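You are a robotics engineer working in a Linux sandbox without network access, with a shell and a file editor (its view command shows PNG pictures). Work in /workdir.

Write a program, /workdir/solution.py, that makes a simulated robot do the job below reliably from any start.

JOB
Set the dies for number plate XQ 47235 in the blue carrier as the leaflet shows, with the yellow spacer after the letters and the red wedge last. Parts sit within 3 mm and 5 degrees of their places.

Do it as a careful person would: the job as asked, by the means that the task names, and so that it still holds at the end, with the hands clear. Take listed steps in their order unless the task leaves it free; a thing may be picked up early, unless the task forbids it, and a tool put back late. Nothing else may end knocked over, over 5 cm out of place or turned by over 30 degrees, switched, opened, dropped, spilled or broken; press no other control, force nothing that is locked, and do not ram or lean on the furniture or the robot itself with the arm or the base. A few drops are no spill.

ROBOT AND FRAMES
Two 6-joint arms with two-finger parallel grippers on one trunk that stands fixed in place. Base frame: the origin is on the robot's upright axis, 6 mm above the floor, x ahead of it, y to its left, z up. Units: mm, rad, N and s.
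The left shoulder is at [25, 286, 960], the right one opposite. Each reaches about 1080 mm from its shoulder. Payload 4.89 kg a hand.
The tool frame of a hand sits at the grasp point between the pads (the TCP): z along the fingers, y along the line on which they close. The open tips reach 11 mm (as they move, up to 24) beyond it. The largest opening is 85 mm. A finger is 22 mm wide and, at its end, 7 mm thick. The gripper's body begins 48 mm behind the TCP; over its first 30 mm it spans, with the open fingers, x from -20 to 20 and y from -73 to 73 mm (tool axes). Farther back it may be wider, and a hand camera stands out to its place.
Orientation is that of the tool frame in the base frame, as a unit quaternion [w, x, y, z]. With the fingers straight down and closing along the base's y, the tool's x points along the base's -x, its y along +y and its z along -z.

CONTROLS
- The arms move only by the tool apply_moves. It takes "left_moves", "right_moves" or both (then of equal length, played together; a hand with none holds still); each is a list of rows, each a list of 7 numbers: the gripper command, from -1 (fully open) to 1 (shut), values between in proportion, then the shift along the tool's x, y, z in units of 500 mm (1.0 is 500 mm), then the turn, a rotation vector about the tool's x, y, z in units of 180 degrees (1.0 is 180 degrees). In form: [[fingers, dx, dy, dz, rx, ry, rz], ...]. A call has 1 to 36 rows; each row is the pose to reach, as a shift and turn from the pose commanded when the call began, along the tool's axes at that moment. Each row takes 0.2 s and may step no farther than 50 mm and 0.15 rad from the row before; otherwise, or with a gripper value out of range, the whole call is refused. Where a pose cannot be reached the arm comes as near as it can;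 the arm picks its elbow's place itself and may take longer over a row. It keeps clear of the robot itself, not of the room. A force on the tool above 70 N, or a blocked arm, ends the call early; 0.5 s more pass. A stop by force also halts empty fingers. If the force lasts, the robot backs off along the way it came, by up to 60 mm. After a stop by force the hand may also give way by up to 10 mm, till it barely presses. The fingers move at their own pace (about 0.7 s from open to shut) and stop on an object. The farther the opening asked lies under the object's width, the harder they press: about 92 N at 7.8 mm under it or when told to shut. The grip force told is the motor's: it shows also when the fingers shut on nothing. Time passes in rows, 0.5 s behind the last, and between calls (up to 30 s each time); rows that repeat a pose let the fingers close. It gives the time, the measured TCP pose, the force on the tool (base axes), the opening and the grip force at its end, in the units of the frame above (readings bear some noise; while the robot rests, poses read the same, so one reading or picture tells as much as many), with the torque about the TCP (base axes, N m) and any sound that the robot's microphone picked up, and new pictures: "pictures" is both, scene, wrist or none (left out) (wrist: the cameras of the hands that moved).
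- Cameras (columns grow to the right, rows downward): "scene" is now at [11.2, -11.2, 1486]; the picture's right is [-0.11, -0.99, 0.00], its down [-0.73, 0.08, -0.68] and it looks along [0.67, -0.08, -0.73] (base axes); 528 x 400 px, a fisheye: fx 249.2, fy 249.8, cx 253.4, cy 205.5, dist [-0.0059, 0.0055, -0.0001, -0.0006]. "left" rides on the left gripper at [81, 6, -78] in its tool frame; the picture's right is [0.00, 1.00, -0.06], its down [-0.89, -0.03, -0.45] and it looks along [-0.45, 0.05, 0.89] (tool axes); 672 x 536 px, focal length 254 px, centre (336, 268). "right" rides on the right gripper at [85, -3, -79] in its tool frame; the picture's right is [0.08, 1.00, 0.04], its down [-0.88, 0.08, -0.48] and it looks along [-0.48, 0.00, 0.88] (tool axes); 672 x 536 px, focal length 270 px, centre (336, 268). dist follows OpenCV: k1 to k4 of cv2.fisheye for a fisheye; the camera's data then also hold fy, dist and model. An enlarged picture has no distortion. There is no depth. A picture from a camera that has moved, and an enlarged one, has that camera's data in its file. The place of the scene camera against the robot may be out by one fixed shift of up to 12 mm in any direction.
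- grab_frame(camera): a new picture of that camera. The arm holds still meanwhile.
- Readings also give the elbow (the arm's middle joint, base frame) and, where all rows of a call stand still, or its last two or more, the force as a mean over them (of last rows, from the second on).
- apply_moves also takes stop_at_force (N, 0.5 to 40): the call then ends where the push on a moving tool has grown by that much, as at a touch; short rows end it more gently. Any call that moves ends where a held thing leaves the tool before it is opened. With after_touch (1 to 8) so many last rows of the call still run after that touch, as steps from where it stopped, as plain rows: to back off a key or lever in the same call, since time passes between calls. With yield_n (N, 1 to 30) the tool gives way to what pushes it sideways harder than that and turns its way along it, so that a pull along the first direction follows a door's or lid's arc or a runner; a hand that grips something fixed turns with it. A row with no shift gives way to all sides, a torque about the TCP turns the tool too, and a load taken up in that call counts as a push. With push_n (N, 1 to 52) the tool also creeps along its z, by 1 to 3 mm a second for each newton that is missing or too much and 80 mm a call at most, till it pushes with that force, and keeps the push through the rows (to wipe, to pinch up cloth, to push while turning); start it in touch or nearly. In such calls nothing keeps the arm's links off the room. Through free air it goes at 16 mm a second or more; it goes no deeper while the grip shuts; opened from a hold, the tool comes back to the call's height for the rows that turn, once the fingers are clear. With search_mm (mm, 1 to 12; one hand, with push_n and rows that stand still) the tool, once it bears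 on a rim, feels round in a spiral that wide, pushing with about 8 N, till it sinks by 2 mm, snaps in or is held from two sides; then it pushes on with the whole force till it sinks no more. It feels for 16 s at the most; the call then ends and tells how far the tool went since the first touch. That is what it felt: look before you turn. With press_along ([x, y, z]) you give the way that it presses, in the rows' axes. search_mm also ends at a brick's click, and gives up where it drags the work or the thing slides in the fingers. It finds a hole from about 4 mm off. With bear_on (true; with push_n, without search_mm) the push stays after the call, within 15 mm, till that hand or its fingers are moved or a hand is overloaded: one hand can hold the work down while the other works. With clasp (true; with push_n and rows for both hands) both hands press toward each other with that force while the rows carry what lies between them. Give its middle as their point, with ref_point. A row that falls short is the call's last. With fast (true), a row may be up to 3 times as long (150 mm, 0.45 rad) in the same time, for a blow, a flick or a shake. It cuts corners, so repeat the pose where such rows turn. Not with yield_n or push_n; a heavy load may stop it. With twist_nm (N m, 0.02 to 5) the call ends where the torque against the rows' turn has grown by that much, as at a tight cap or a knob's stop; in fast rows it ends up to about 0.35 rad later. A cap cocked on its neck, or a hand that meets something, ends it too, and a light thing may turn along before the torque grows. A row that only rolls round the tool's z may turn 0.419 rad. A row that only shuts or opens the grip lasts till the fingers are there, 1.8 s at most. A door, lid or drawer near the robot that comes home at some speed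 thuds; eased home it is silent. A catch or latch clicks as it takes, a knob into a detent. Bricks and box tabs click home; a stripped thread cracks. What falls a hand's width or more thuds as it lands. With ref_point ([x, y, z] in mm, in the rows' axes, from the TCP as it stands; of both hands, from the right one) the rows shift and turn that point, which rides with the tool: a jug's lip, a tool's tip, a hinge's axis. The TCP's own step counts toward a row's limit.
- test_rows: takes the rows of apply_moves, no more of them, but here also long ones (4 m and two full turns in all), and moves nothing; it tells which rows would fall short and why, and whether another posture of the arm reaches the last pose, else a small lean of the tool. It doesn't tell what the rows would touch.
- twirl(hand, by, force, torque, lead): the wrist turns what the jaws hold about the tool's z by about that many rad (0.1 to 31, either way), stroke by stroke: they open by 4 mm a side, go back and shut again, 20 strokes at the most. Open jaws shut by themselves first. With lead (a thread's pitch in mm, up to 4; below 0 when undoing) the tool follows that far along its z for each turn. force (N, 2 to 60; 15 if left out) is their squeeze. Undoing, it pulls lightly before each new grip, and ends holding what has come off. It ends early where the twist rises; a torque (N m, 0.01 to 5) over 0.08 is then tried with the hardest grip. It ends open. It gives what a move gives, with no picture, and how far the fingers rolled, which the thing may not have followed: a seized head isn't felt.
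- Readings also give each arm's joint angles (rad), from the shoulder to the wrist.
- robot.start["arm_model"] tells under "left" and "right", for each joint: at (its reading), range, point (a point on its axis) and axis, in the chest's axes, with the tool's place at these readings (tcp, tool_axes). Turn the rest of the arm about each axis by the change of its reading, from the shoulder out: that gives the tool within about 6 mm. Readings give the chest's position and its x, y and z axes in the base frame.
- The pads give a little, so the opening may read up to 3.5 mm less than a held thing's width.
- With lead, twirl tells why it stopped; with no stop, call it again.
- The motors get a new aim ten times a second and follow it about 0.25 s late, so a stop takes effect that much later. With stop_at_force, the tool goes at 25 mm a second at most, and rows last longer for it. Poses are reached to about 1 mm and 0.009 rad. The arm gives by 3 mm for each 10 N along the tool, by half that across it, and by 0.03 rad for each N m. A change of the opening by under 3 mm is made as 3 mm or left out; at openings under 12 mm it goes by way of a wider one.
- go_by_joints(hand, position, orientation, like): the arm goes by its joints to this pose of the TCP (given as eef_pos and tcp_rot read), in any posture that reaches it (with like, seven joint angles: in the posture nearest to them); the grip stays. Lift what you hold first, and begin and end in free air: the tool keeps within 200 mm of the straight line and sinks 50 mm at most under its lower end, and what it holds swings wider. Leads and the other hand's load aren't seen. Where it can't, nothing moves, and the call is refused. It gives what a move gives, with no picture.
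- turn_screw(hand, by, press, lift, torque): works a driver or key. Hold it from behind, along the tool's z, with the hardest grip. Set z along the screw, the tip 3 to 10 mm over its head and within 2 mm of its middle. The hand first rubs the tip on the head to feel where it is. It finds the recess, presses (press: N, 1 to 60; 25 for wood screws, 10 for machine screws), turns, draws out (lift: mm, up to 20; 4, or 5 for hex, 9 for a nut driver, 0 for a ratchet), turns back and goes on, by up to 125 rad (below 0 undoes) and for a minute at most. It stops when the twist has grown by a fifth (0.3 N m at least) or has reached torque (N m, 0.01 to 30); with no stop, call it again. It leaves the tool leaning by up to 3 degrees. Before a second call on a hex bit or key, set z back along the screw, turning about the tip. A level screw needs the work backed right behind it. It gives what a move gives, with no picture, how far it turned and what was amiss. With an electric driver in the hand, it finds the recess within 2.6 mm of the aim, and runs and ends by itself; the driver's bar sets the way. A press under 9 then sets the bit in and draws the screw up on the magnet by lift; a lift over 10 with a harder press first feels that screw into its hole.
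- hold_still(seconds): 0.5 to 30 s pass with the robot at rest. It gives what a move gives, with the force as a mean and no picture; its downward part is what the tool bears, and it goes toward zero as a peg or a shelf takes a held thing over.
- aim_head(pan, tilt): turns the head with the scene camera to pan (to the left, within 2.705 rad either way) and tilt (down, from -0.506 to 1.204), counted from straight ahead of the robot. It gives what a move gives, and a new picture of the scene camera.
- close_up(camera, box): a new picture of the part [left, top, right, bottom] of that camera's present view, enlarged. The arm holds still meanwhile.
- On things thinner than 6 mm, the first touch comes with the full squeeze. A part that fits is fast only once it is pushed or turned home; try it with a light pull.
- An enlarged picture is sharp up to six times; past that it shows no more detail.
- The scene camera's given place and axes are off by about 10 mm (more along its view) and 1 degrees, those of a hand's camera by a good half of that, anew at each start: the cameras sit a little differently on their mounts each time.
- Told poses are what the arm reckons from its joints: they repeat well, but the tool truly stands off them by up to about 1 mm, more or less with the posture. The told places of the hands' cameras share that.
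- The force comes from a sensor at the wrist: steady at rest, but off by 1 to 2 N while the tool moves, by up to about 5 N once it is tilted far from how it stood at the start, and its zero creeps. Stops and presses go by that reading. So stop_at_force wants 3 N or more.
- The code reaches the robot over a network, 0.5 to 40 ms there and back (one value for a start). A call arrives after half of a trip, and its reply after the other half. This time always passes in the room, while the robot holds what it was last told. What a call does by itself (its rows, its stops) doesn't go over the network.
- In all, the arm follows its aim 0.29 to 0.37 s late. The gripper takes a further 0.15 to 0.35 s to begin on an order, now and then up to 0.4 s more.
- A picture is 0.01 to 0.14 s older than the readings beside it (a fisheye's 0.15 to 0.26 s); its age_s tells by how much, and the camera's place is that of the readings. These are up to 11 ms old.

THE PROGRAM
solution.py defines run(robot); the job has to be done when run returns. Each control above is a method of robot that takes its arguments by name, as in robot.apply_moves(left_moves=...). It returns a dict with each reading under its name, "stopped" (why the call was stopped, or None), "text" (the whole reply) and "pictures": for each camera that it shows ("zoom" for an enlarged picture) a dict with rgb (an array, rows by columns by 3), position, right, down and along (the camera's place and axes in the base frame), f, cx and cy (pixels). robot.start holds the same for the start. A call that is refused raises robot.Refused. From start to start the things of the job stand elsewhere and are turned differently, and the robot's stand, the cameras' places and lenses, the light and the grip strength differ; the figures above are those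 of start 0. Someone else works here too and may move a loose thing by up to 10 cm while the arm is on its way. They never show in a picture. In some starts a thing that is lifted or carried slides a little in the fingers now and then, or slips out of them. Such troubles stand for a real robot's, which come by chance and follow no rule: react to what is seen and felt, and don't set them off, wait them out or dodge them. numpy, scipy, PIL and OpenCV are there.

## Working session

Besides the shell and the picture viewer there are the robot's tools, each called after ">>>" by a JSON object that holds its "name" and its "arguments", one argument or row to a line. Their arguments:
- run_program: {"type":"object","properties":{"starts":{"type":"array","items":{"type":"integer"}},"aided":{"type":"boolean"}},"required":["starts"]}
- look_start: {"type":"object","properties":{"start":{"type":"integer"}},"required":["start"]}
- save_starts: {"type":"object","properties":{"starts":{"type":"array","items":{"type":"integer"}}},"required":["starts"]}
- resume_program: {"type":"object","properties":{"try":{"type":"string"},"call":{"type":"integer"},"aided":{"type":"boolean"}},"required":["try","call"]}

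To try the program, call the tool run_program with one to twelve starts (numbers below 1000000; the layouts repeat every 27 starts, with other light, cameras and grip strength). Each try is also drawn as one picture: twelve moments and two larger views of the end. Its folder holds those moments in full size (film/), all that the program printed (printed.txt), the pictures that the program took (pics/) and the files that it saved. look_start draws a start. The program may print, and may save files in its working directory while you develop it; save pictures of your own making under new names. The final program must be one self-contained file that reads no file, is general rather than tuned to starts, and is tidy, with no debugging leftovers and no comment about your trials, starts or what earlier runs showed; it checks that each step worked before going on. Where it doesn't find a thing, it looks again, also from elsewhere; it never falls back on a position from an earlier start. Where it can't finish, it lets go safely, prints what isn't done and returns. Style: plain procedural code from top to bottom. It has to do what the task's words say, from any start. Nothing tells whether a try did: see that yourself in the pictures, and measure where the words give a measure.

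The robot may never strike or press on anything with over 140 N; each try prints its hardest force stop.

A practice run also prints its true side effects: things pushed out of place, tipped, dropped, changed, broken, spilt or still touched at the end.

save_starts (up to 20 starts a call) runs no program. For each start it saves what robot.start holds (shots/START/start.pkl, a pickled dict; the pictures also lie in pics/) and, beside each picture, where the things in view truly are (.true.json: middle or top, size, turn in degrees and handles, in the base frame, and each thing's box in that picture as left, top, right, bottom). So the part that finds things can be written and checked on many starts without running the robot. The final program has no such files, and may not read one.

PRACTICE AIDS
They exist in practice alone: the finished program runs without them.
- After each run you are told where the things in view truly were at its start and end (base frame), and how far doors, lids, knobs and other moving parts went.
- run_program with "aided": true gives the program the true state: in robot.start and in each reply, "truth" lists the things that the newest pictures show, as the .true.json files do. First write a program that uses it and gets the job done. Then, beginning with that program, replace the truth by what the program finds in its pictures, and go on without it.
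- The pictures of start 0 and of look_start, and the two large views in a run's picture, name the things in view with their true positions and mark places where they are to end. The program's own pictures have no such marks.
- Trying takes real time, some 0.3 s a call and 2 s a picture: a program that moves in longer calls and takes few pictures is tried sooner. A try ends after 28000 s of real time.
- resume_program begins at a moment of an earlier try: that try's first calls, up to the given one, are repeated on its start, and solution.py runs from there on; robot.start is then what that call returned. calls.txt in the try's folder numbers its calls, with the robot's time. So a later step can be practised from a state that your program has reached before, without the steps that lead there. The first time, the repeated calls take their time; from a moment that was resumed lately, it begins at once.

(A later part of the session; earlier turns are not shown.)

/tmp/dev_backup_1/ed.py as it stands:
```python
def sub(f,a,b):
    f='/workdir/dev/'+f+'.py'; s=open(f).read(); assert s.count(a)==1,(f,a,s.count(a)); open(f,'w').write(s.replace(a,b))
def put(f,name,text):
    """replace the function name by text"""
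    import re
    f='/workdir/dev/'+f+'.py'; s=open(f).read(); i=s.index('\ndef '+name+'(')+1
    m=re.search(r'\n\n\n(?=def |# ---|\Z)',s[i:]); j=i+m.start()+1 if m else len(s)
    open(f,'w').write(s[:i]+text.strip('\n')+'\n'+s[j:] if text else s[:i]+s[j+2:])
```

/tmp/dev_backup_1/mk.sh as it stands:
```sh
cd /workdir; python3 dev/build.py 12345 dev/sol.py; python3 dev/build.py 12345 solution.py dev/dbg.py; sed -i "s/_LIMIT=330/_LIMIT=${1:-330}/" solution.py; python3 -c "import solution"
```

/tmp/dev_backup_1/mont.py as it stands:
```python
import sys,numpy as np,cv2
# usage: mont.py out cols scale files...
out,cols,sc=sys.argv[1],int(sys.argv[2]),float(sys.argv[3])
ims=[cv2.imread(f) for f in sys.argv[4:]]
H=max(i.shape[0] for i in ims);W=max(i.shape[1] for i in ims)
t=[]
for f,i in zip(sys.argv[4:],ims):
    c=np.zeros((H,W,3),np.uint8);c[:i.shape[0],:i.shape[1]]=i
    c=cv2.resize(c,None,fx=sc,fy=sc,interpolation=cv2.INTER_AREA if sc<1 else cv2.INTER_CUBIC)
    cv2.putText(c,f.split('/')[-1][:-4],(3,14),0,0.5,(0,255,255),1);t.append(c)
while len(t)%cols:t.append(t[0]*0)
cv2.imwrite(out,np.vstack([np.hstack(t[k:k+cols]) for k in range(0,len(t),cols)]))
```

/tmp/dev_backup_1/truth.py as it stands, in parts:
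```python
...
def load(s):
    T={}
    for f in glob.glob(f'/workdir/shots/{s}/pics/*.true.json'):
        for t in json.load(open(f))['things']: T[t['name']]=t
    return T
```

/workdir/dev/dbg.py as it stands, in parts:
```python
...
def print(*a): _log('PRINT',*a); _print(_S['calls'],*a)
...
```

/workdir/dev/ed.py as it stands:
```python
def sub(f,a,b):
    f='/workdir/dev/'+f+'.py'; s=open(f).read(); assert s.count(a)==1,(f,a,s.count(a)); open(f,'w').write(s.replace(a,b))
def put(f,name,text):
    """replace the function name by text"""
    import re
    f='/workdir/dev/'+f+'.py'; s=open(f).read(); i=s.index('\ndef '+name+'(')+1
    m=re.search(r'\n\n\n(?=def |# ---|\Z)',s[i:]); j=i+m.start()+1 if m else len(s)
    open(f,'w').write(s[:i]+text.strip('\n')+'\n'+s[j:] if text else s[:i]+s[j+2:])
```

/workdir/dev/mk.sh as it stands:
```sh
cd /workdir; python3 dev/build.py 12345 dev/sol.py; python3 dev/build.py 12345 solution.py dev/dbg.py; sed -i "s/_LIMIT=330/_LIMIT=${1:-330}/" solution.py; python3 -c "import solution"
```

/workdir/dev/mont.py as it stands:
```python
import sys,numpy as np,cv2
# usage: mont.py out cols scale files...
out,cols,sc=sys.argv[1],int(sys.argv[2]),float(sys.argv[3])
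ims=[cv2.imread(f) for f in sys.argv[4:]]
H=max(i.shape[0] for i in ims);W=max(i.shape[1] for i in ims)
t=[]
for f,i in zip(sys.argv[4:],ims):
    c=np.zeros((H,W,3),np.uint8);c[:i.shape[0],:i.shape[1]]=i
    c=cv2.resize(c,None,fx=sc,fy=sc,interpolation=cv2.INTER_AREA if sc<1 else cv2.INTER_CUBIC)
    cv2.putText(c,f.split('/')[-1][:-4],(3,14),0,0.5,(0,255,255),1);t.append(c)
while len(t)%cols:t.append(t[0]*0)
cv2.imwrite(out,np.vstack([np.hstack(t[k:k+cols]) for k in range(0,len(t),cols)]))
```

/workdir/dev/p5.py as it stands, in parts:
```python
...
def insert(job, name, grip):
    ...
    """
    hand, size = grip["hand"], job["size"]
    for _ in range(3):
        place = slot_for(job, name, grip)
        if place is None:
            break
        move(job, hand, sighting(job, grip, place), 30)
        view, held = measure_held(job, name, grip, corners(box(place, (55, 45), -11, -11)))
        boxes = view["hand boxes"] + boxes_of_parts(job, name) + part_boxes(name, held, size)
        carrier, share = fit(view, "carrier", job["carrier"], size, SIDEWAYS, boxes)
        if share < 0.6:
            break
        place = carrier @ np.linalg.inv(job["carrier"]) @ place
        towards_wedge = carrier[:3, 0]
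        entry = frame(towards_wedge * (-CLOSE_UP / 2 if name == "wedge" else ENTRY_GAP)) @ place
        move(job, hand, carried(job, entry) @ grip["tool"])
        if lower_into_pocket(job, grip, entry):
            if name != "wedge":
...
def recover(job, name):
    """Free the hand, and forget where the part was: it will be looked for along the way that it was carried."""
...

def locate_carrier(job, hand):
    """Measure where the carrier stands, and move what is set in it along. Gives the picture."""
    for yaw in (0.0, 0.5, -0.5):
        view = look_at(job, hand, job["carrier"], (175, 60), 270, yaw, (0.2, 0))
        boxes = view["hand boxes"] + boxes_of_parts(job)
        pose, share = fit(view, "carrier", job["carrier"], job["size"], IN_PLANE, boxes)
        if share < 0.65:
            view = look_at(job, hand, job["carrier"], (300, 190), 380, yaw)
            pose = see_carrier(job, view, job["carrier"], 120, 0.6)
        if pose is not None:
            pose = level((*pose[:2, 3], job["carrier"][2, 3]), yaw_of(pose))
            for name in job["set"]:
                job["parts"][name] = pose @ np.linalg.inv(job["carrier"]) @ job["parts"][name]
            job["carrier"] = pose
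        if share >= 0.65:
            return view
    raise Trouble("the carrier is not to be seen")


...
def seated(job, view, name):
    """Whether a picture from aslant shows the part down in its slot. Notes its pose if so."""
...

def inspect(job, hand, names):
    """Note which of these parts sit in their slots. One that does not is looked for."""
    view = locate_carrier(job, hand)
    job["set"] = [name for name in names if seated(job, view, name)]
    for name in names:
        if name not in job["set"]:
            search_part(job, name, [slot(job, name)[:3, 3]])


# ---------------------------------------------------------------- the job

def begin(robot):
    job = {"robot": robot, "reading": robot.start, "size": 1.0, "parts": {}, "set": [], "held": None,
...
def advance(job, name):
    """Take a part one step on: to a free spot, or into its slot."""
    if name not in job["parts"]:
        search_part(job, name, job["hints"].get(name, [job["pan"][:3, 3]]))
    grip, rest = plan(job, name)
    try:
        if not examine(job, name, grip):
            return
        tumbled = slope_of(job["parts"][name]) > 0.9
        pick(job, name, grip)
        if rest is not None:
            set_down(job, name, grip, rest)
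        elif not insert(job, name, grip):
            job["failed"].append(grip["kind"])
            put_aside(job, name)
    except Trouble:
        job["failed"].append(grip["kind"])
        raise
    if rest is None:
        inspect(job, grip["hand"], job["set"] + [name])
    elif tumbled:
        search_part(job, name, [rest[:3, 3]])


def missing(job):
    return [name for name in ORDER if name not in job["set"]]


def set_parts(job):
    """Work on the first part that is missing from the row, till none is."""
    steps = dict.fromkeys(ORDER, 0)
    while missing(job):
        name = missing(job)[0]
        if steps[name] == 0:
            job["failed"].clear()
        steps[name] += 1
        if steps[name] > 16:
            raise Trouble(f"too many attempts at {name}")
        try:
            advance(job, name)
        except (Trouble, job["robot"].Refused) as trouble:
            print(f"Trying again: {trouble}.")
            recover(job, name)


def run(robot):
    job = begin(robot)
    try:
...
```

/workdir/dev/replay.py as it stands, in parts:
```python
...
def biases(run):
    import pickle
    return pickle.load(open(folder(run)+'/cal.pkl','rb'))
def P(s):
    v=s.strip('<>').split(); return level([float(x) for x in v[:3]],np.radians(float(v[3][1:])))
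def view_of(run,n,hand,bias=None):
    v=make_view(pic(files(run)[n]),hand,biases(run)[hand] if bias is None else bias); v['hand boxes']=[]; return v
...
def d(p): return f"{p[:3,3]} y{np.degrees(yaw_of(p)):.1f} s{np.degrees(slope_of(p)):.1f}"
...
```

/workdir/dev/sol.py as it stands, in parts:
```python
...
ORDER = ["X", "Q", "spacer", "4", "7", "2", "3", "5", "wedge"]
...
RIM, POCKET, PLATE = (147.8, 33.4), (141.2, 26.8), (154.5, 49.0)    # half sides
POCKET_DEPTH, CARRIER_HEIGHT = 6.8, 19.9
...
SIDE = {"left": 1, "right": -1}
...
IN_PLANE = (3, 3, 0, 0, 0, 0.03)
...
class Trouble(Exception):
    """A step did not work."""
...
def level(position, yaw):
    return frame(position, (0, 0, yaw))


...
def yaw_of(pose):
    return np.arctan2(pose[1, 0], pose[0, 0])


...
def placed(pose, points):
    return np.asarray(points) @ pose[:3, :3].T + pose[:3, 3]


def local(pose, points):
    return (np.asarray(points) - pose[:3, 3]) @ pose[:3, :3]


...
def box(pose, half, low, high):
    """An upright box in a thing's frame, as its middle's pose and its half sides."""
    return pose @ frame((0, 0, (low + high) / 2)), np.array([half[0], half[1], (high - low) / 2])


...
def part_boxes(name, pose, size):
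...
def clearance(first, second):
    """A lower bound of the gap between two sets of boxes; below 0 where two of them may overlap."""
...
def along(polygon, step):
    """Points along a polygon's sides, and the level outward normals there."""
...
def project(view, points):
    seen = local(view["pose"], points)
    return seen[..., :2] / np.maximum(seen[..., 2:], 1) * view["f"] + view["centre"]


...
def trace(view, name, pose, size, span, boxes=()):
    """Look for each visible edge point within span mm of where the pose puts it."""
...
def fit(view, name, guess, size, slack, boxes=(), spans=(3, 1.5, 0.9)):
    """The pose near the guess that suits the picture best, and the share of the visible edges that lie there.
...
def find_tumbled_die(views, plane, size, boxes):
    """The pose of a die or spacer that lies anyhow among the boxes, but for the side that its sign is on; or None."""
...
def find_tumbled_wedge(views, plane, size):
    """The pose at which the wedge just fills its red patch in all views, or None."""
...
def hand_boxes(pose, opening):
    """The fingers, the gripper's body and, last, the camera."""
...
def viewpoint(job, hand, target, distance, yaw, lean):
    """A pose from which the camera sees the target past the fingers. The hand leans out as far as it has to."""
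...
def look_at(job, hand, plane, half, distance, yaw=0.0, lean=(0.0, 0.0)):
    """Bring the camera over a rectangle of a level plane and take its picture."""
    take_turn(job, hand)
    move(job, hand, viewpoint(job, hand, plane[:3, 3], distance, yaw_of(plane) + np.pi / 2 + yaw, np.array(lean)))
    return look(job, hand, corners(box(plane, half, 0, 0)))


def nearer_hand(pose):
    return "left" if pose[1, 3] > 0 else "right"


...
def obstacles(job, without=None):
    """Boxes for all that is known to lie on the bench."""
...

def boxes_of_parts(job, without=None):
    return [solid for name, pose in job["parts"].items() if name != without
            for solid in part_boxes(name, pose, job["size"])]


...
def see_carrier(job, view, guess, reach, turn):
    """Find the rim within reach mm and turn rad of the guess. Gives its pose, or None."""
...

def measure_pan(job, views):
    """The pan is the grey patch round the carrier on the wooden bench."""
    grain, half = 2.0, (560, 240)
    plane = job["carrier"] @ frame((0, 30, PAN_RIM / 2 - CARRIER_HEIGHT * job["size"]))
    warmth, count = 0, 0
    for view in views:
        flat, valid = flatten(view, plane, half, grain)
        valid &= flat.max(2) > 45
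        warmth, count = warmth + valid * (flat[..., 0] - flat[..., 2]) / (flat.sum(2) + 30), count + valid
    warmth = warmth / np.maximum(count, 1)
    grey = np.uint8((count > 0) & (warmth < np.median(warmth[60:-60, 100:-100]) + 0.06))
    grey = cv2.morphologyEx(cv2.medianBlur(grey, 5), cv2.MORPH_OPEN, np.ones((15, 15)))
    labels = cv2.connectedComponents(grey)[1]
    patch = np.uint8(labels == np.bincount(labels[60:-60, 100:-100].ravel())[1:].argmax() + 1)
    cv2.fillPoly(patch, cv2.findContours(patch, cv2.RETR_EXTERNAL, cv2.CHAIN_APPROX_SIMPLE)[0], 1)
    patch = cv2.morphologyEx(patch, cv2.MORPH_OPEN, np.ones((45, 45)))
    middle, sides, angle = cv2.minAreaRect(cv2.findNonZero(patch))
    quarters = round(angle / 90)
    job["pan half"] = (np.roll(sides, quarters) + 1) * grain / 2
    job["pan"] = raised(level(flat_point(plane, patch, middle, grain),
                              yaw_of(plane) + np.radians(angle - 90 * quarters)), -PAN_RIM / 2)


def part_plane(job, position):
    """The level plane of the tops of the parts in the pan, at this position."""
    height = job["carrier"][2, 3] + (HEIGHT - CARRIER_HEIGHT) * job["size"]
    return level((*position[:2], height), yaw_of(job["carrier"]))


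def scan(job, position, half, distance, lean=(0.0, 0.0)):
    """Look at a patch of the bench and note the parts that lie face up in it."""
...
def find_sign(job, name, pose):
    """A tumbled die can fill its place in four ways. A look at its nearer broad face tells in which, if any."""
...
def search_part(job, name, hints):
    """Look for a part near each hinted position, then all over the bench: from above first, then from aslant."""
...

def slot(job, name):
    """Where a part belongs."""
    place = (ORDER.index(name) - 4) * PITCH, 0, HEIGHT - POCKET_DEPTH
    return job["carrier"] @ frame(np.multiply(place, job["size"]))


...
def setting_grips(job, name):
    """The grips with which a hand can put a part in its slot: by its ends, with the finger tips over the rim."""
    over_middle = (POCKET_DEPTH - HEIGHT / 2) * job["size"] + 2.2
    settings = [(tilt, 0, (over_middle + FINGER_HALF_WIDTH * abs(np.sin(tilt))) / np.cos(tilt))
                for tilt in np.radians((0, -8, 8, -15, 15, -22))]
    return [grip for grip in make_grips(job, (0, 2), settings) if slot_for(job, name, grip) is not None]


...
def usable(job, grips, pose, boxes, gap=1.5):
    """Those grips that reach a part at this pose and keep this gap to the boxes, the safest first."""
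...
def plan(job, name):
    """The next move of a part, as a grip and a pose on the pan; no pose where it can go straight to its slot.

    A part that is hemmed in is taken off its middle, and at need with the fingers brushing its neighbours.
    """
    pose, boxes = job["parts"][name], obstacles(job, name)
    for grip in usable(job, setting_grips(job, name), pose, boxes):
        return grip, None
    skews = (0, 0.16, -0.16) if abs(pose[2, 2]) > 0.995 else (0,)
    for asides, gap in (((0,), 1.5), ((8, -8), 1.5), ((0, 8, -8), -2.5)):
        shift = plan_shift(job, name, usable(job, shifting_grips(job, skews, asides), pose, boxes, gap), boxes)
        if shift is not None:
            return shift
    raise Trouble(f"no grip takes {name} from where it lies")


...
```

```bash
cd /workdir && awk '$1>=215 && $1<=300' runs/029_start95/log.txt | grep -v "find_parts\| pick \| examine \|= -> True" | cut -c1-190
```

```text
215   best_fit -> (<811.0 -130.8 777.3 y-85.1 s0.2> 0.96) 5 view#215 moved [-0.7  0.2 -1. ]
215 inspect  right (X Q spacer 4 7 2 3 5)
217  fit -> (<801.6 -32.6 766.4 y-85.0 s0.0> 1.00) carrier view#217 moved [-0. -0.  0.]
217  seated  view#217 X -> True [-0.3  0.2  0. ]
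217  seated  view#217 Q -> True [-0.5  0.3  0. ]
217  seated  view#217 spacer -> True [-0.7  0.1  0. ]
217  seated  view#217 4 -> True [-1.1  0.2  0. ]
217  seated  view#217 7 -> True [-1.4 -0.4  0. ]
217  seated  view#217 2 -> True [-1.6  0.3  0. ]
217  seated  view#217 3 -> True [-2.   0.2  0. ]
217  seated  view#217 5 -> True [-2.2  0.4  0. ]
217 plan  wedge -> ({right w56 m6.5 tilt-0.0 tcp[ 0.   0.  10.2]} None) 
219  best_fit -> (<933.2 -213.9 762.9 y64.8 s0.2> 1.00) wedge view#219 moved [-0.3  1.   1.4]
219  best_fit -> (<933.2 -213.9 763.0 y64.8 s0.0> 1.00) wedge view#219 moved [-0. -0.  0.]
221  feel  right <933.2 -213.9 773.2 y-115.2 s180.0> -> 0.64 at <933.1 -214.5 773.0 y-115.1 s179.7> F[-0.4, 0.9, 0.3] w69.7/0 
222  set_fingers  right 45.74 -> None at <933.2 -214.6 773.5 y-115.1 s179.7> F[-0.4, 0.3, 2.1] w55.6/85 
223     TRUTH locking wedge [933.0, -215.0, 774.0] -115.0 0 [756.0, 792.0] 
224     TRUTH locking wedge [932.0, -214.0, 810.0] -115.0 0 [792.0, 828.0] 
224 insert  wedge {right w56 m6.5 tilt-0.0 tcp[ 0.   0.  10.2]}
225     TRUTH locking wedge [810.0, -133.0, 810.0] -85.0 0 [792.0, 828.0] 
226   best_fit -> (<809.5 -132.4 809.9 y95.2 s1.1> 0.87) wedge view#226 moved [ 0.5  0.5 -0.1]
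226  measure_held  wedge {right w56 m6.5 tilt1.0 tcp[-0.7 -0.5 10.3]} -> (view#226 <809.5 -132.4 809.9 y95.2 s1.1>) {right w56 m6.5 tilt1.0 tcp[-0.7 -0.5 10.3]}
226  fit -> (<801.0 -32.7 766.4 y-84.9 s0.0> 0.99) carrier view#226 moved [ 0.  -0.6  0. ]
227     TRUTH locking wedge [813.0, -164.0, 810.0] -86.0 1 [792.0, 829.0] 
228      TRUTH locking wedge [813.0, -164.0, 779.0] -85.0 1 [761.0, 798.0] 
228  feel  right <813.2 -164.4 790.1 y-85.2 s179.0> -> 0.40 at <813.5 -164.6 790.0 y-85.0 s179.2> F[0.3, 1.2, 0.1] w55.6/84 
229      TRUTH locking wedge [813.0, -164.0, 777.0] -85.0 1 [759.0, 795.0] 
229  feel  right <813.2 -164.4 778.1 y-85.2 s179.0> -> 9.57 at <813.4 -164.3 787.7 y-85.1 s179.4> F[-5.4, -0.9, 17.7] w55.6/84 
230     play short <813.2 -164.4 778.1 y-85.2 s179.0> at <813.4 -164.2 787.7 y-85.1 s179.4> F[-0.2, 0.1, 1.0] w64.5/0  None
230  set_fingers  right 63.74 -> None at <813.4 -164.2 787.7 y-85.1 s179.4> F[-0.2, 0.1, 1.0] w64.5/0 
231  check_flat  right wedge
232   best_fit -> (<812.8 -163.5 777.4 y94.9 s0.5> 0.95) wedge view#232 moved [ 1.1 -0.2 -0.9]
232 inspect  right (X Q spacer 4 7 2 3 5 wedge)
234  fit -> (<800.9 -33.0 766.4 y-85.4 s0.0> 0.88) carrier view#234 moved [ 0.3 -0.7  0. ]
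234  seated  view#234 X -> True [-0.4 -0.   0. ]
234  seated  view#234 Q -> True [-0.7  0.3  0. ]
234  seated  view#234 spacer -> True [-0.9  0.3  0. ]
234  seated  view#234 4 -> True [-1.3  0.8  0. ]
234  seated  view#234 7 -> True [-1.5  0.2  0. ]
234  seated  view#234 2 -> True [-1.8  1.3  0. ]
234  seated  view#234 3 -> True [-2.2  1.4  0. ]
234  seated  view#234 5 -> False 
234  seated  view#234 wedge -> False 
234  search_part  5 ([ 808.9 -132.   778.3])
236  search_part  wedge ([ 811.5 -165.   778.3])
238 plan  5 -> ({right w56 m6.5 tilt-0.0 tcp[ 0.   0.  10.2]} None) 
240  best_fit -> (<811.1 -130.6 777.3 y-85.0 s0.3> 0.94) 5 view#240 moved [1.4 0.2 0.5]
240  best_fit -> (<811.1 -130.6 777.3 y-84.9 s0.0> 0.94) 5 view#240 moved [ 0. -0. -0.]
242  feel  right <811.1 -130.6 787.5 y95.1 s180.0> -> 0.32 at <810.9 -130.8 787.5 y95.2 s179.8> F[0.2, 1.4, 1.1] w69.2/0 
243  set_fingers  right 45.74 -> None at <810.5 -130.8 787.8 y95.2 s179.9> F[-2.3, 1.0, 2.4] w55.6/78 
244     TRUTH figure five die [811.0, -130.0, 782.0] -85.0 0 [771.0, 793.0] 
245     TRUTH figure five die [811.0, -130.0, 803.0] -85.0 0 [792.0, 814.0] 
245 insert  5 {right w56 m6.5 tilt-0.0 tcp[ 0.   0.  10.2]}
246     TRUTH figure five die [811.0, -162.0, 804.0] -86.0 0 [793.0, 815.0] 
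246     TRUTH locking wedge [813.0, -176.0, 782.0] -85.0 44 [757.0, 806.0] 
247   best_fit -> (<812.4 -162.6 811.9 y-85.6 s0.6> 0.93) 5 view#247 moved [-0.1  0.9 -0.1]
247  measure_held  5 {right w56 m6.5 tilt0.2 tcp[ 0.1 -0.9 10.3]} -> (view#247 <812.4 -162.6 811.9 y-85.6 s0.6>) {right w56 m6.5 tilt0.2 tcp[ 0.1 -0.9 10.3]}
247  fit -> (<802.1 -32.9 766.4 y-85.0 s0.0> 0.99) carrier view#247 moved [-0.   1.2  0. ]
248     TRUTH figure five die [810.0, -133.0, 803.0] -85.0 0 [792.0, 814.0] 
249      TRUTH figure five die [810.0, -133.0, 772.0] -85.0 0 [761.0, 783.0] 
249  feel  right <810.2 -134.0 790.1 y95.1 s179.8> -> 0.30 at <810.4 -134.2 790.0 y94.9 s179.6> F[0.2, 0.9, -0.2] w55.6/78 
250      TRUTH figure five die [809.0, -130.0, 772.0] -85.0 0 [761.0, 783.0] 
250  feel  right <809.9 -130.5 790.1 y95.1 s179.8> -> 0.93 at <809.6 -130.9 789.3 y94.9 s179.6> F[2.1, -1.3, -0.1] w55.6/78 
251      TRUTH figure five die [810.0, -130.0, 770.0] -85.0 0 [759.0, 781.0] 
251  feel  right <809.9 -130.5 778.1 y95.1 s179.8> -> 9.81 at <810.3 -131.0 787.9 y94.9 s179.9> F[0.7, 0.1, 1.1] w55.6/78 stopped in row 12 (right hand): the force on the tool changed by as 
252  set_fingers  right 63.74 -> None at <810.3 -131.1 787.9 y94.9 s179.9> F[0.3, 0.5, 0.7] w64.5/0 
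253  check_flat  right 5
254   best_fit -> (<810.9 -130.6 777.3 y-85.1 s0.3> 0.95) 5 view#254 moved [-1.2  0.1 -1. ]
254 inspect  right (X Q spacer 4 7 2 3 5)
256  fit -> (<801.8 -32.7 766.4 y-85.0 s0.0> 0.86) carrier view#256 moved [-0.3  0.9  0. ]
256  seated  view#256 X -> True [-0.4  0.3  0. ]
256  seated  view#256 Q -> True [-0.6  0.3  0. ]
256  seated  view#256 spacer -> True [-0.8  0.2  0. ]
256  seated  view#256 4 -> True [-1.1  0.3  0. ]
256  seated  view#256 7 -> True [-1.3 -0.4  0. ]
256  seated  view#256 2 -> True [-1.6  0.4  0. ]
256  seated  view#256 3 -> True [-1.8  0.2  0. ]
256  seated  view#256 5 -> True [-2.   0.4  0. ]
256 plan  wedge -> ({right w56 m6.5 tilt-0.0 tcp[ 0.   0.  14.9]} <897.0 -147.6 764.5 y5.1 s0.0>) 
258  best_fit -> (<814.6 -162.7 769.0 y-85.0 s0.3> 0.27) wedge view#258 moved [-0.9 -0.  -2.4]
258  best_fit -> (<814.6 -162.7 769.0 y-84.9 s0.0> 0.27) wedge view#258 moved [-0.  0. -0.]
258 PRINT Trying again: wedge is not where it was.
258 recover  wedge
258 search_part  wedge ([ 814.7 -163.6  771.5])
264 plan  wedge -> ({right w56 m6.5 tilt-0.0 tcp[ 0.   0.  10.2]} None) 
266  best_fit -> (<814.0 -164.4 783.4 y92.1 s13.2> 0.54) wedge view#266 moved [ 4.  -0.5  2.9]
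266  best_fit -> (<813.2 -166.9 782.4 y95.1 s0.0> 0.50) wedge view#266 moved [-2.5  0.9 -1. ]
266 PRINT Trying again: wedge is not where it was.
266 recover  wedge
266 search_part  wedge ([ 814.  -168.4  780.4])
272 plan  wedge -> ({right w56 m6.5 tilt-8.0 tcp[ 3.   0.  11.5]} None) 
274  best_fit -> (<813.7 -174.2 787.7 y94.8 s13.9> 0.92) wedge view#274 moved [-5.3 -0.8  6.4]
274  best_fit -> (<813.7 -175.6 793.1 y94.9 s0.0> 0.72) wedge view#274 moved [-1.4  0.2  5.4]
274 = -> False 
274 plan  wedge -> ({right w56 m6.5 tilt-15.0 tcp[ 5.9  0.  12.4]} None) 
276  best_fit -> (<814.1 -173.9 784.6 y94.9 s26.7> 0.95) wedge view#276 moved [-0.5 -0.4 -3.1]
276  best_fit -> (<813.3 -169.2 780.1 y95.0 s0.0> 0.66) wedge view#276 moved [ 4.8  0.3 -4.5]
276 = -> False 
276 plan  wedge -> ({right w56 m6.5 tilt-22.0 tcp[ 9.1  0.  12.9]} None) 
278  best_fit -> (<813.6 -173.4 781.5 y94.7 s40.9> 0.98) wedge view#278 moved [-0.9  0.3 -3. ]
278  best_fit -> (<811.5 -163.8 771.5 y94.9 s0.0> 0.68) wedge view#278 moved [  9.7   1.3 -10. ]
278 = -> False 
278 plan  wedge -> ({right w56 m6.5 tilt-22.0 tcp[ 9.1  0.  12.9]} None) 
280  best_fit -> (<813.6 -173.4 781.9 y94.7 s41.5> 0.99) wedge view#280 moved [0.3 0.1 0.2]
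280  best_fit -> (<814.5 -181.1 787.4 y94.8 s0.0> 0.55) wedge view#280 moved [-7.8 -0.4  5.5]
282  feel  right <813.6 -175.1 797.5 y-85.4 s160.5> -> 0.39 at <814.0 -175.1 797.5 y-85.4 s160.5> F[0.4, 1.6, 0.8] w69.7/0 
283  set_fingers  right 45.74 -> None at <814.1 -175.2 797.7 y-85.5 s160.5> F[0.9, 1.3, 1.0] w55.6/85 
284     TRUTH locking wedge [814.0, -175.0, 793.0] -85.0 41 [769.0, 818.0] 
285     TRUTH locking wedge [814.0, -175.0, 816.0] -85.0 41 [792.0, 841.0] 
285 insert  wedge {right w56 m6.5 tilt-22.0 tcp[ 9.1  0.  12.9]}
286     TRUTH locking wedge [810.0, -133.0, 811.0] -85.0 0 [793.0, 829.0] 
287   best_fit -> (<810.2 -134.7 812.3 y95.0 s10.5> 0.91) wedge view#287 moved [-2.5  0.3  1.8]
287  measure_held  wedge {right w56 m6.5 tilt-32.2 tcp[13.3 -0.3  8.9]} -> (view#287 <810.2 -134.7 812.3 y95.0 s10.5>) {right w56 m6.5 tilt-32.2 tcp[13.3 -0.3  8.9]}
287  fit -> (<801.0 -32.7 766.4 y-84.9 s0.0> 0.94) carrier view#287 moved [-0.  -0.8  0. ]
288     TRUTH locking wedge [813.0, -163.0, 809.0] -85.0 10 [788.0, 830.0] 
289      TRUTH locking wedge [813.0, -164.0, 781.0] -85.0 10 [760.0, 802.0] 
289  feel  right <811.9 -150.5 788.7 y-84.9 s147.8> -> 3.01 at <812.5 -151.5 791.5 y-85.0 s147.8> F[0.2, -3.1, 6.3] w55.6/85 
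290  feel  right <812.6 -152.0 788.7 y-85.0 s147.8> -> 2.10 at <812.4 -152.1 790.8 y-85.0 s148.0> F[-1.0, -0.7, 4.6] w55.6/84 
291  feel  right <812.3 -152.3 788.7 y-85.0 s148.0> -> 1.80 at <812.4 -152.2 790.5 y-85.0 s148.0> F[-0.7, -1.1, 4.3] w55.6/85 
292  feel  right <812.3 -152.3 776.7 y-85.0 s148.0> -> 12.90 at <812.3 -152.9 789.6 y-85.1 s147.8> F[0.5, -0.2, 3.9] w55.6/84 stopped in row 12 (right hand): the force on the tool changed by
293      TRUTH locking wedge [813.0, -165.0, 777.0] -85.0 1 [759.0, 796.0] 
293  set_fingers  right 63.74 -> None at <812.2 -152.8 788.7 y-84.8 s147.6> F[0.8, 0.4, 0.2] w64.5/0 
294  check_flat  right wedge
295   best_fit -> (<812.7 -163.9 776.6 y94.8 s1.0> 0.96) wedge view#295 moved [ 0.7  0.1 -1.8]
295 inspect  right (X Q spacer 4 7 2 3 5 wedge)
297  fit -> (<801.1 -33.0 766.4 y-85.5 s0.0> 0.88) carrier view#297 moved [ 0.3 -0.7  0. ]
297  seated  view#297 X -> True [-0.5  0.   0. ]
297  seated  view#297 Q -> True [-0.8  0.3  0. ]
297  seated  view#297 spacer -> True [-1.   0.4  0. ]
297  seated  view#297 4 -> True [-1.4  0.9  0. ]
297  seated  view#297 7 -> True [-1.7  0.4  0. ]
297  seated  view#297 2 -> False 
297  seated  view#297 3 -> False 
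297  seated  view#297 5 -> False 
297  seated  view#297 wedge -> False 
297  search_part  2 ([803.7 -66.  778.3])
299  search_part  3 ([806.3 -99.  778.3])
```

```bash
cd /workdir && cat dev/replay.py | head -50; ls runs/029_start95/pics | wc -l
```

```text
import sys,glob,json,re;sys.path.insert(0,'/workdir/dev')
from sol import *
import sol
np.set_printoptions(suppress=True,precision=2,linewidth=200)

def support(view, match, pose, size):
    tolerance = np.maximum(0.6 * np.linalg.norm(match["across"], axis=1), 0.45)
    return (np.abs(misfit(view, match, pose, size)) < tolerance).sum() / max(match["visible"], 1)
def pic(f):
    d=json.load(open(f[:-4]+'.json')); d={k:np.array(v) if isinstance(v,list) else v for k,v in d.items()}; d['rgb']=cv2.imread(f)[...,::-1].copy(); return d
def folder(run):
    a,*b=str(run).split('_'); return glob.glob('/workdir/runs/%03d_%s'%(int(a),'start'+b[0] if b else '*'))[0]
def files(run):
    run=folder(run)
    calls=[int(l.split()[0]) for l in open(run+'/calls.txt') if 'close_up' in l]
    pics=sorted(glob.glob(run+'/pics/*zoom.png'),key=lambda f:int(f.split('/')[-1].split('_')[0]))
    if '/017_' in run: return dict(zip([c-218 for c in calls][::-1],pics[::-1]))
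    return dict(zip(calls,pics))
def biases(run):
    import pickle
    return pickle.load(open(folder(run)+'/cal.pkl','rb'))
def P(s):
    v=s.strip('<>').split(); return level([float(x) for x in v[:3]],np.radians(float(v[3][1:])))
def view_of(run,n,hand,bias=None):
    v=make_view(pic(files(run)[n]),hand,biases(run)[hand] if bias is None else bias); v['hand boxes']=[]; return v
if __name__=='__main__':
    F=files(sys.argv[1]); import os
    os.system('python3 /workdir/dev/mont.py /tmp/m.png %s %s '%(sys.argv[2],sys.argv[3])+' '.join(F[int(n)] for n in sys.argv[4:]))
def d(p): return f"{p[:3,3]} y{np.degrees(yaw_of(p)):.1f} s{np.degrees(slope_of(p)):.1f}"
def overlay(v,name,p,s,span=1.5,out=600,half=45,boxes=()):
    m=trace(v,name,p,s,span,boxes); c=project(v,p[:3,3]); r=half*v['f']/local(v['pose'],p[:3,3])[2]; k=out/2/r
    A=np.array([[k,0,out/2-k*c[0]],[0,k,out/2-k*c[1]]]); img=cv2.warpAffine(np.uint8(v['rgb']),A,(out,out))
    for q in project(v,placed(p,edges(name,local(p,v['pose'][:3,3])/s)[0]*s)): cv2.circle(img,tuple(np.int32((A@[*q,1])*16)),16,(0,255,0),-1,cv2.LINE_AA,4)
    for q in m['pixels']: cv2.circle(img,tuple(np.int32((A@[*q,1])*16)),16,(0,0,255),-1,cv2.LINE_AA,4)
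    return img[...,::-1]
320
```

```bash
cd /workdir/dev && cat > /tmp/a.py <<'E'
from replay import *
v=view_of('29_95',234,'right'); cal=biases('29_95'); s=cal['size']
job={'carrier':cal['carrier'],'size':s,'parts':{}}
print(d(cal['carrier']))
for n in ORDER: job['parts'][n]=slot(job,n)
tool=v['told']@np.linalg.inv(cal['mount']['right'])
boxes=hand_boxes(tool,64.5)[:-1]+boxes_of_parts(job)
g=P('<801.6 -32.6 766.4 y-85.0 s0.0>')
for spans in ((3,1.5,.9),(1.5,.9),(.9,)):
    p,sh=fit(v,'carrier',g,s,IN_PLANE,boxes,spans); print(d(p),sh)
k=3;img=cv2.resize(np.uint8(v['rgb']),None,fx=k,fy=k,interpolation=cv2.INTER_CUBIC)
m=trace(v,'carrier',g,s,3,boxes)
for q in project(v,placed(g,m['points']*s)): cv2.circle(img,tuple(np.int32(((q+.5)*k-.5)*16)),20,(0,255,0),-1,cv2.LINE_AA,4)
for q in m['pixels']: cv2.circle(img,tuple(np.int32(((q+.5)*k-.5)*16)),20,(255,0,0),-1,cv2.LINE_AA,4)
cv2.imwrite('/tmp/m.png',img[450:1200,:,::-1]); print(m['visible'],len(m['points']))
E
PYTHONPATH=$PYTHONPATH:. python3 /tmp/a.py
```

```text
[801.48 -32.6  766.37] y-84.9 s0.0
[800.9 -33.  766.4] y-85.4 s0.0 0.8764044943820225
[801.59 -32.87 766.4 ] y-85.0 s0.0 1.0
[801.58 -32.83 766.4 ] y-85.0 s0.0 1.0
188 188
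```

View /tmp/m.png

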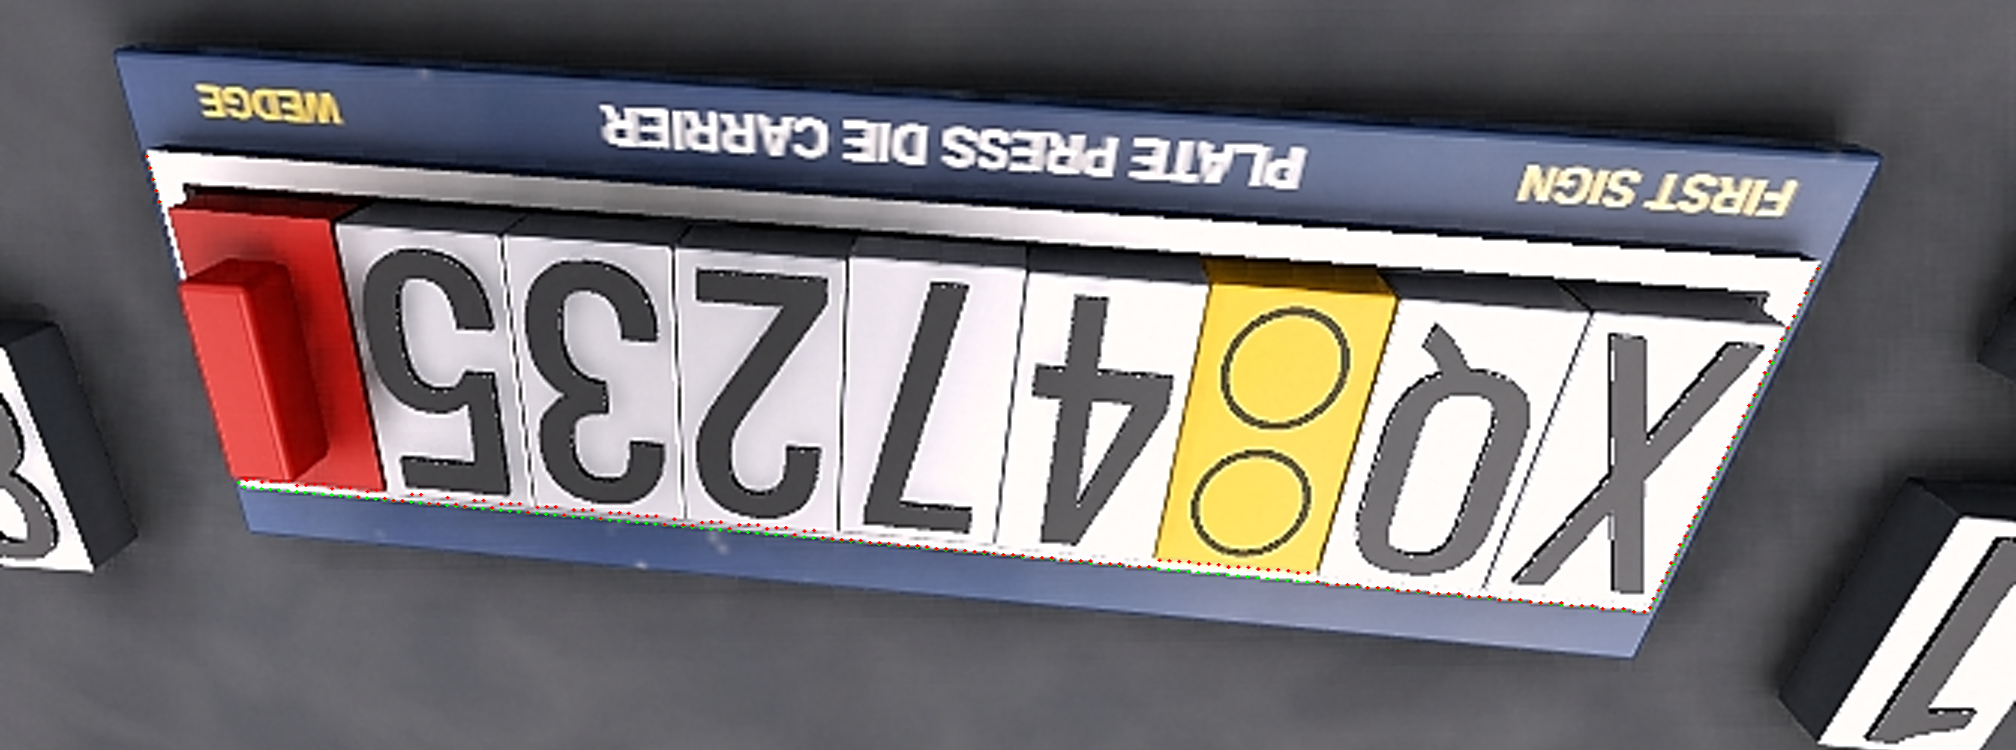

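```bash
cd /workdir && cp -r dev /tmp/dev_backup_029 && cat > /tmp/e3.py <<'E'
from ed import *
sub('p3','''def boxes_of_parts(job, without=None):''','''def rim_screens(view, boxes):
    """What may hide the carrier's rim. Where the rim shows close beside a part, their edges could be mixed up."""
    return view["hand boxes"] + [(pose, half + (3.5, 3.5, 0)) for pose, half in boxes]


def boxes_of_parts(job, without=None):''')
sub('p5','''        boxes = view["hand boxes"] + boxes_of_parts(job, name) + part_boxes(name, held, size)
''','''        boxes = rim_screens(view, boxes_of_parts(job, name) + part_boxes(name, held, size))
''')
put('p5','locate_carrier','''def locate_carrier(job, hand, lean):
    """Measure where the carrier stands, and move what is set in it along. Gives the picture."""
    for yaw in (0.0, 0.5, -0.5):
        view = look_at(job, hand, job["carrier"], (175, 60), 270, yaw, lean)
        boxes = rim_screens(view, boxes_of_parts(job))
        pose, share = fit(view, "carrier", job["carrier"], job["size"], IN_PLANE, boxes)
        found = share > 0.65
        if not found:
            view = look_at(job, hand, job["carrier"], (300, 190), 380, yaw)
            pose = see_carrier(job, view, job["carrier"], 120, 0.6)
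        if pose is not None:
            pose = level((*pose[:2, 3], job["carrier"][2, 3]), yaw_of(pose))
            for name in job["set"]:
                job["parts"][name] = pose @ np.linalg.inv(job["carrier"]) @ job["parts"][name]
            job["carrier"] = pose
        if found:
            return view
    raise Trouble("the carrier is not to be seen")
''')
put('p5','inspect','''def inspect(job, hand, names):
    """Note how far the row of these parts is in order. A part that no view shows in its slot is looked for."""
    doubtful = names
    for sideways in (0.0, 0.3, -0.3):
        if doubtful:
            view = locate_carrier(job, hand, (0.35, sideways))
            doubtful = [name for name in doubtful if not seated(job, view, name)]
    job["set"] = names[:names.index(doubtful[0])] if doubtful else names
    for name in doubtful:
        del job["parts"][name]
        job["hints"][name] = [slot(job, name)[:3, 3]]
''')
sub('p4','''    for grip in usable(job, setting_grips(job, name), pose, boxes):
        return grip, None
''','''    direct = usable(job, setting_grips(job, name), pose, boxes)
    if direct and name == missing(job)[0]:
        return direct[0], None
''')
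sub('p5','''def missing(job):
    return [name for name in ORDER if name not in job["set"]]
''','''def next_part(job):
    """The first part that is missing from the row, unless a later one is lost or has to leave the pocket."""
    pocket = [box(job["carrier"], np.multiply(POCKET, job["size"]) - 5, -POCKET_DEPTH, 30)]
    lost = [name for name in missing(job) if name in job["hints"] and name not in job["parts"]]
    inside = [name for name in missing(job) if name in job["parts"]
              and clearance(part_boxes(name, job["parts"][name], job["size"]), pocket) < 0]
    return (lost + inside[::-1] + missing(job))[0]
''')
sub('p4','''def slot(job, name):''','''def missing(job):
    return ORDER[len(job["set"]):]


def slot(job, name):''')
sub('p5','''    """Take a part one step on: to a free spot, or into its slot."""
    if name not in job["parts"]:
        search_part(job, name, job["hints"].get(name, [job["pan"][:3, 3]]))
''','''    """Take a part one step on: to a free spot, or into its slot."""
''')
put('p5','set_parts','''def set_parts(job):
    """Find or move the next part, till none is missing from the row."""
    steps = dict.fromkeys(ORDER, 0)
    while missing(job):
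        name = next_part(job)
        if steps[name] == 0:
            job["failed"].clear()
        steps[name] += 1
        if steps[name] > 24:
            raise Trouble(f"too many attempts at {name}")
        try:
            if name in job["parts"]:
                advance(job, name)
            else:
                search_part(job, name, job["hints"].get(name, [job["pan"][:3, 3]]))
        except (Trouble, job["robot"].Refused) as trouble:
            print(f"Trying again: {trouble}.")
            recover(job, name)
''')
E
PYTHONPATH=dev python3 /tmp/e3.py && bash dev/mk.sh 700 && sed -n '/^def recover/,$p' dev/p5.py
```

```text
def recover(job, name):
    """Free the hand, and forget where the part was: it will be looked for along the way that it was carried."""
    grip = job["held"]
    if grip is not None:
        put_aside(job, name)
    if name in job["parts"] and name not in job["set"]:
        first = job["parts"].pop(name)[:3, 3]
        last = first if grip is None else job["aim"][grip["hand"]][:3, 3]
        length = np.linalg.norm((first - last)[:2]) + 1
        job["hints"][name] = [last + (first - last) * min(back / length, 1) for back in np.arange(50, length + 80, 160)]


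# ---------------------------------------------------------------- checking the carrier

def locate_carrier(job, hand, lean):
    """Measure where the carrier stands, and move what is set in it along. Gives the picture."""
    for yaw in (0.0, 0.5, -0.5):
        view = look_at(job, hand, job["carrier"], (175, 60), 270, yaw, lean)
        boxes = rim_screens(view, boxes_of_parts(job))
        pose, share = fit(view, "carrier", job["carrier"], job["size"], IN_PLANE, boxes)
        found = share > 0.65
        if not found:
            view = look_at(job, hand, job["carrier"], (300, 190), 380, yaw)
            pose = see_carrier(job, view, job["carrier"], 120, 0.6)
        if pose is not None:
            pose = level((*pose[:2, 3], job["carrier"][2, 3]), yaw_of(pose))
            for name in job["set"]:
                job["parts"][name] = pose @ np.linalg.inv(job["carrier"]) @ job["parts"][name]
            job["carrier"] = pose
        if found:
            return view
    raise Trouble("the carrier is not to be seen")


def lies_flat(job, view, name):
    place = job["parts"][name]
    pose, merit = best_fit(view, name, around(place, 1.5), job["size"], LOOSE, screens(job, view, name))
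    return merit > 0.75 and slope_of(pose) < np.radians(3.5) and pose[2, 3] < place[2, 3] + 1.5


def check_flat(job, hand, name):
    """See that the part which was just let go lies on the pocket's floor: along the row, in doubt also across it."""
    place, half = slot(job, name), (35, 45)
    if not (lies_flat(job, look(job, hand, corners(box(place, half, 0, 0))), name)
            or lies_flat(job, look_at(job, hand, place, half, 170, 0.0, (0.2, 0)), name)):
        raise Trouble(f"{name} does not lie flat in its slot")


def seated(job, view, name):
    """Whether a picture from aslant shows the part down in its slot. Notes its pose if so."""
    place = slot(job, name)
    pose, merit = best_fit(view, name, around(place, 2)[:3], job["size"], IN_PLANE, screens(job, view, name))
    shift, turn = offset(place, pose)
    if merit < 0.8 or not -3 < shift[0] < 1.7 or abs(shift[1]) > 1.5 or abs(turn[2]) > 0.05:
        return False
    job["parts"][name] = pose
    return True


def inspect(job, hand, names):
    """Note how far the row of these parts is in order. A part that no view shows in its slot is looked for."""
    doubtful = names
    for sideways in (0.0, 0.3, -0.3):
        if doubtful:
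            view = locate_carrier(job, hand, (0.35, sideways))
            doubtful = [name for name in doubtful if not seated(job, view, name)]
    job["set"] = names[:names.index(doubtful[0])] if doubtful else names
    for name in doubtful:
        del job["parts"][name]
        job["hints"][name] = [slot(job, name)[:3, 3]]


# ---------------------------------------------------------------- the job

def begin(robot):
    job = {"robot": robot, "reading": robot.start, "size": 1.0, "parts": {}, "set": [], "held": None,
           "failed": [], "hints": {},
           "carrier": level(BENCH, -np.pi / 2), "pan": level(BENCH, -np.pi / 2), "pan half": np.array([400.0, 250.0]),
           "aim": {}, "opening": {}, "mount": {}, "bias": {}, "shoulder": {}}
    for hand in SIDE:
        job["aim"][hand] = tool_pose(job, hand)
        job["opening"][hand] = MAX_OPENING
        job["mount"][hand] = np.linalg.inv(job["aim"][hand]) @ camera_pose(robot.start["pictures"][hand])
        job["bias"][hand] = np.zeros(6)
        job["shoulder"][hand] = np.add(robot.start["chest position"], robot.start["arm_model"][hand]["point"][0])
    return job


def advance(job, name):
    """Take a part one step on: to a free spot, or into its slot."""
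    grip, rest = plan(job, name)
    try:
        if not examine(job, name, grip):
            return
        tumbled = slope_of(job["parts"][name]) > 0.9
        pick(job, name, grip)
        if rest is not None:
            set_down(job, name, grip, rest)
        elif not insert(job, name, grip):
            job["failed"].append(grip["kind"])
            put_aside(job, name)
    except Trouble:
        job["failed"].append(grip["kind"])
        raise
    if rest is None:
        inspect(job, grip["hand"], job["set"] + [name])
    elif tumbled:
        search_part(job, name, [rest[:3, 3]])


def next_part(job):
    """The first part that is missing from the row, unless a later one is lost or has to leave the pocket."""
    pocket = [box(job["carrier"], np.multiply(POCKET, job["size"]) - 5, -POCKET_DEPTH, 30)]
    lost = [name for name in missing(job) if name in job["hints"] and name not in job["parts"]]
    inside = [name for name in missing(job) if name in job["parts"]
              and clearance(part_boxes(name, job["parts"][name], job["size"]), pocket) < 0]
    return (lost + inside[::-1] + missing(job))[0]


def set_parts(job):
    """Find or move the next part, till none is missing from the row."""
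    steps = dict.fromkeys(ORDER, 0)
    while missing(job):
        name = next_part(job)
        if steps[name] == 0:
            job["failed"].clear()
        steps[name] += 1
        if steps[name] > 24:
            raise Trouble(f"too many attempts at {name}")
        try:
            if name in job["parts"]:
                advance(job, name)
            else:
                search_part(job, name, job["hints"].get(name, [job["pan"][:3, 3]]))
        except (Trouble, job["robot"].Refused) as trouble:
            print(f"Trying again: {trouble}.")
            recover(job, name)


def run(robot):
    job = begin(robot)
    try:
        survey(job)
        set_parts(job)
    except (Trouble, robot.Refused) as trouble:
        print(f"Giving up: {trouble}.")
    for hand in SIDE:
        try:
            park(job, hand)
        except (Trouble, robot.Refused) as trouble:
            print(f"Not parked: {trouble}.")
    print(f"Not set: {', '.join(missing(job))}." if missing(job) else "All nine parts sit in their slots.")
```

```bash
cd /workdir && cat > /tmp/e4.py <<'E'
from ed import *
put('p3','search_part','''def forget(job, name, hints):
    """Have a part looked for anew, first near the hinted positions."""
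    del job["parts"][name]
    job["hints"][name] = hints


def search_part(job, name, distance):
    """Look for a part near its hints, then all over the bench, from above and aslant. Tells whether it was found."""
    hints = job["hints"].get(name, [job["pan"][:3, 3]])
    patches = placed(job["pan"], list(product(range(-450, 451, 180), (-110, 90), (0,))))
    for position in [*hints, *sorted(patches, key=lambda patch: np.linalg.norm(patch - hints[0]))]:
        views = []
        for lean in ((0, 0), (0.55, 0), (0, 0.5), (0, -0.5)):
            views.append(scan(job, position, (130, 130), distance, lean))
            if name in job["parts"]:
                return True
        plane = part_plane(job, position)
        if name == "wedge":
            pose = find_tumbled_wedge(views, plane, job["size"])
        else:
            pose = find_tumbled_die(views, plane, job["size"], obstacles(job))
            pose = None if pose is None else find_sign(job, name, pose)
        if pose is not None:
            job["parts"][name] = pose
            return True
    return False
''')
sub('p5','''        first = job["parts"].pop(name)[:3, 3]
''','''        first = job["parts"][name][:3, 3]
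''')
sub('p5','''        job["hints"][name] = [last + (first - last) * min(back / length, 1) for back in np.arange(50, length + 80, 160)]
''','''        forget(job, name, [last + (first - last) * min(back / length, 1) for back in np.arange(50, length + 80, 160)])
''')
sub('p5','''    if name in job["parts"] and name not in job["set"]:
''','''    if name in job["parts"]:
''')
sub('p5','''        del job["parts"][name]
        job["hints"][name] = [slot(job, name)[:3, 3]]
''','''        forget(job, name, [slot(job, name)[:3, 3]])
''')
sub('p5','''        search_part(job, name, [rest[:3, 3]])
''','''        forget(job, name, [rest[:3, 3]])
''')
sub('p5','''            else:
                search_part(job, name, job["hints"].get(name, [job["pan"][:3, 3]]))
''','''            elif not any(search_part(job, name, distance) for distance in (300, 260, 340)):
                print(f"Giving up: {name} is not to be found.")
                return
''')
E
PYTHONPATH=dev python3 /tmp/e4.py && bash dev/mk.sh 700 && cd dev && cat > t14.py <<'E'
# can every search / inspection viewpoint be reached in every layout seen?
from replay import *
import pickle
seen=set();bad=0;n=0;ang=[]
for f in sorted(glob.glob('/workdir/runs/02[5-9]_*/cal.pkl')):
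    st=int(f.split('start')[1].split('/')[0])%27
    if st in seen: continue
    seen.add(st); cal=pickle.load(open(f,'rb'))
    l=[x for x in open(f.replace('cal.pkl','log.txt')) if 'measure_pan' in x][0]
    m=re.search(r'(<.*>) \[(.*)\]',l)
    job={'size':cal['size'],'carrier':cal['carrier'],'mount':cal['mount'],'pan':P(m[1]),'pan half':np.array(m[2].split(),float)/2,'parts':{},'shoulder':{'left':np.array([25,286,960.]),'right':np.array([25,-286,960.])}}
    for p in placed(job["pan"], list(product(range(-450, 451, 180), (-110, 90), (0,)))):
        pl=part_plane(job,p)
        for D in (300,260,340):
            for lean in ((0, 0), (0.55, 0), (0, 0.5), (0, -0.5)):
                n+=1
                try: viewpoint(job,nearer_hand(pl),pl[:3,3],D,yaw_of(pl)+np.pi/2,np.array(lean))
                except Trouble as t: bad+=1; print(st,D,lean,t)
    for h in SIDE:
        for s in (0,.3,-.3):
            for y in (0,.5,-.5):
                n+=1
                try:
                    t=viewpoint(job,h,job['carrier'][:3,3],270,yaw_of(job['carrier'])+np.pi/2+y,np.array((.35,s)))
                    e=local(job['carrier'],(t@cal['mount'][h])[:3,3]); ang.append((-e[1]-33.4)/e[2]*6.8)
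                except Trouble as t: bad+=1; print(st,h,s,y,t)
print(len(seen),n,bad,min(ang),max(ang))
E
python3 t14.py | tail
```

```text
20 3240 0 2.496373287857585 4.1100223027197345
```

```bash
cd /workdir && PYTHONPATH=dev python3 -c "
from ed import *
sub('p5','(0.35, sideways)','(0.38, sideways)')" && bash dev/mk.sh 700
```

```text
(no output)
```

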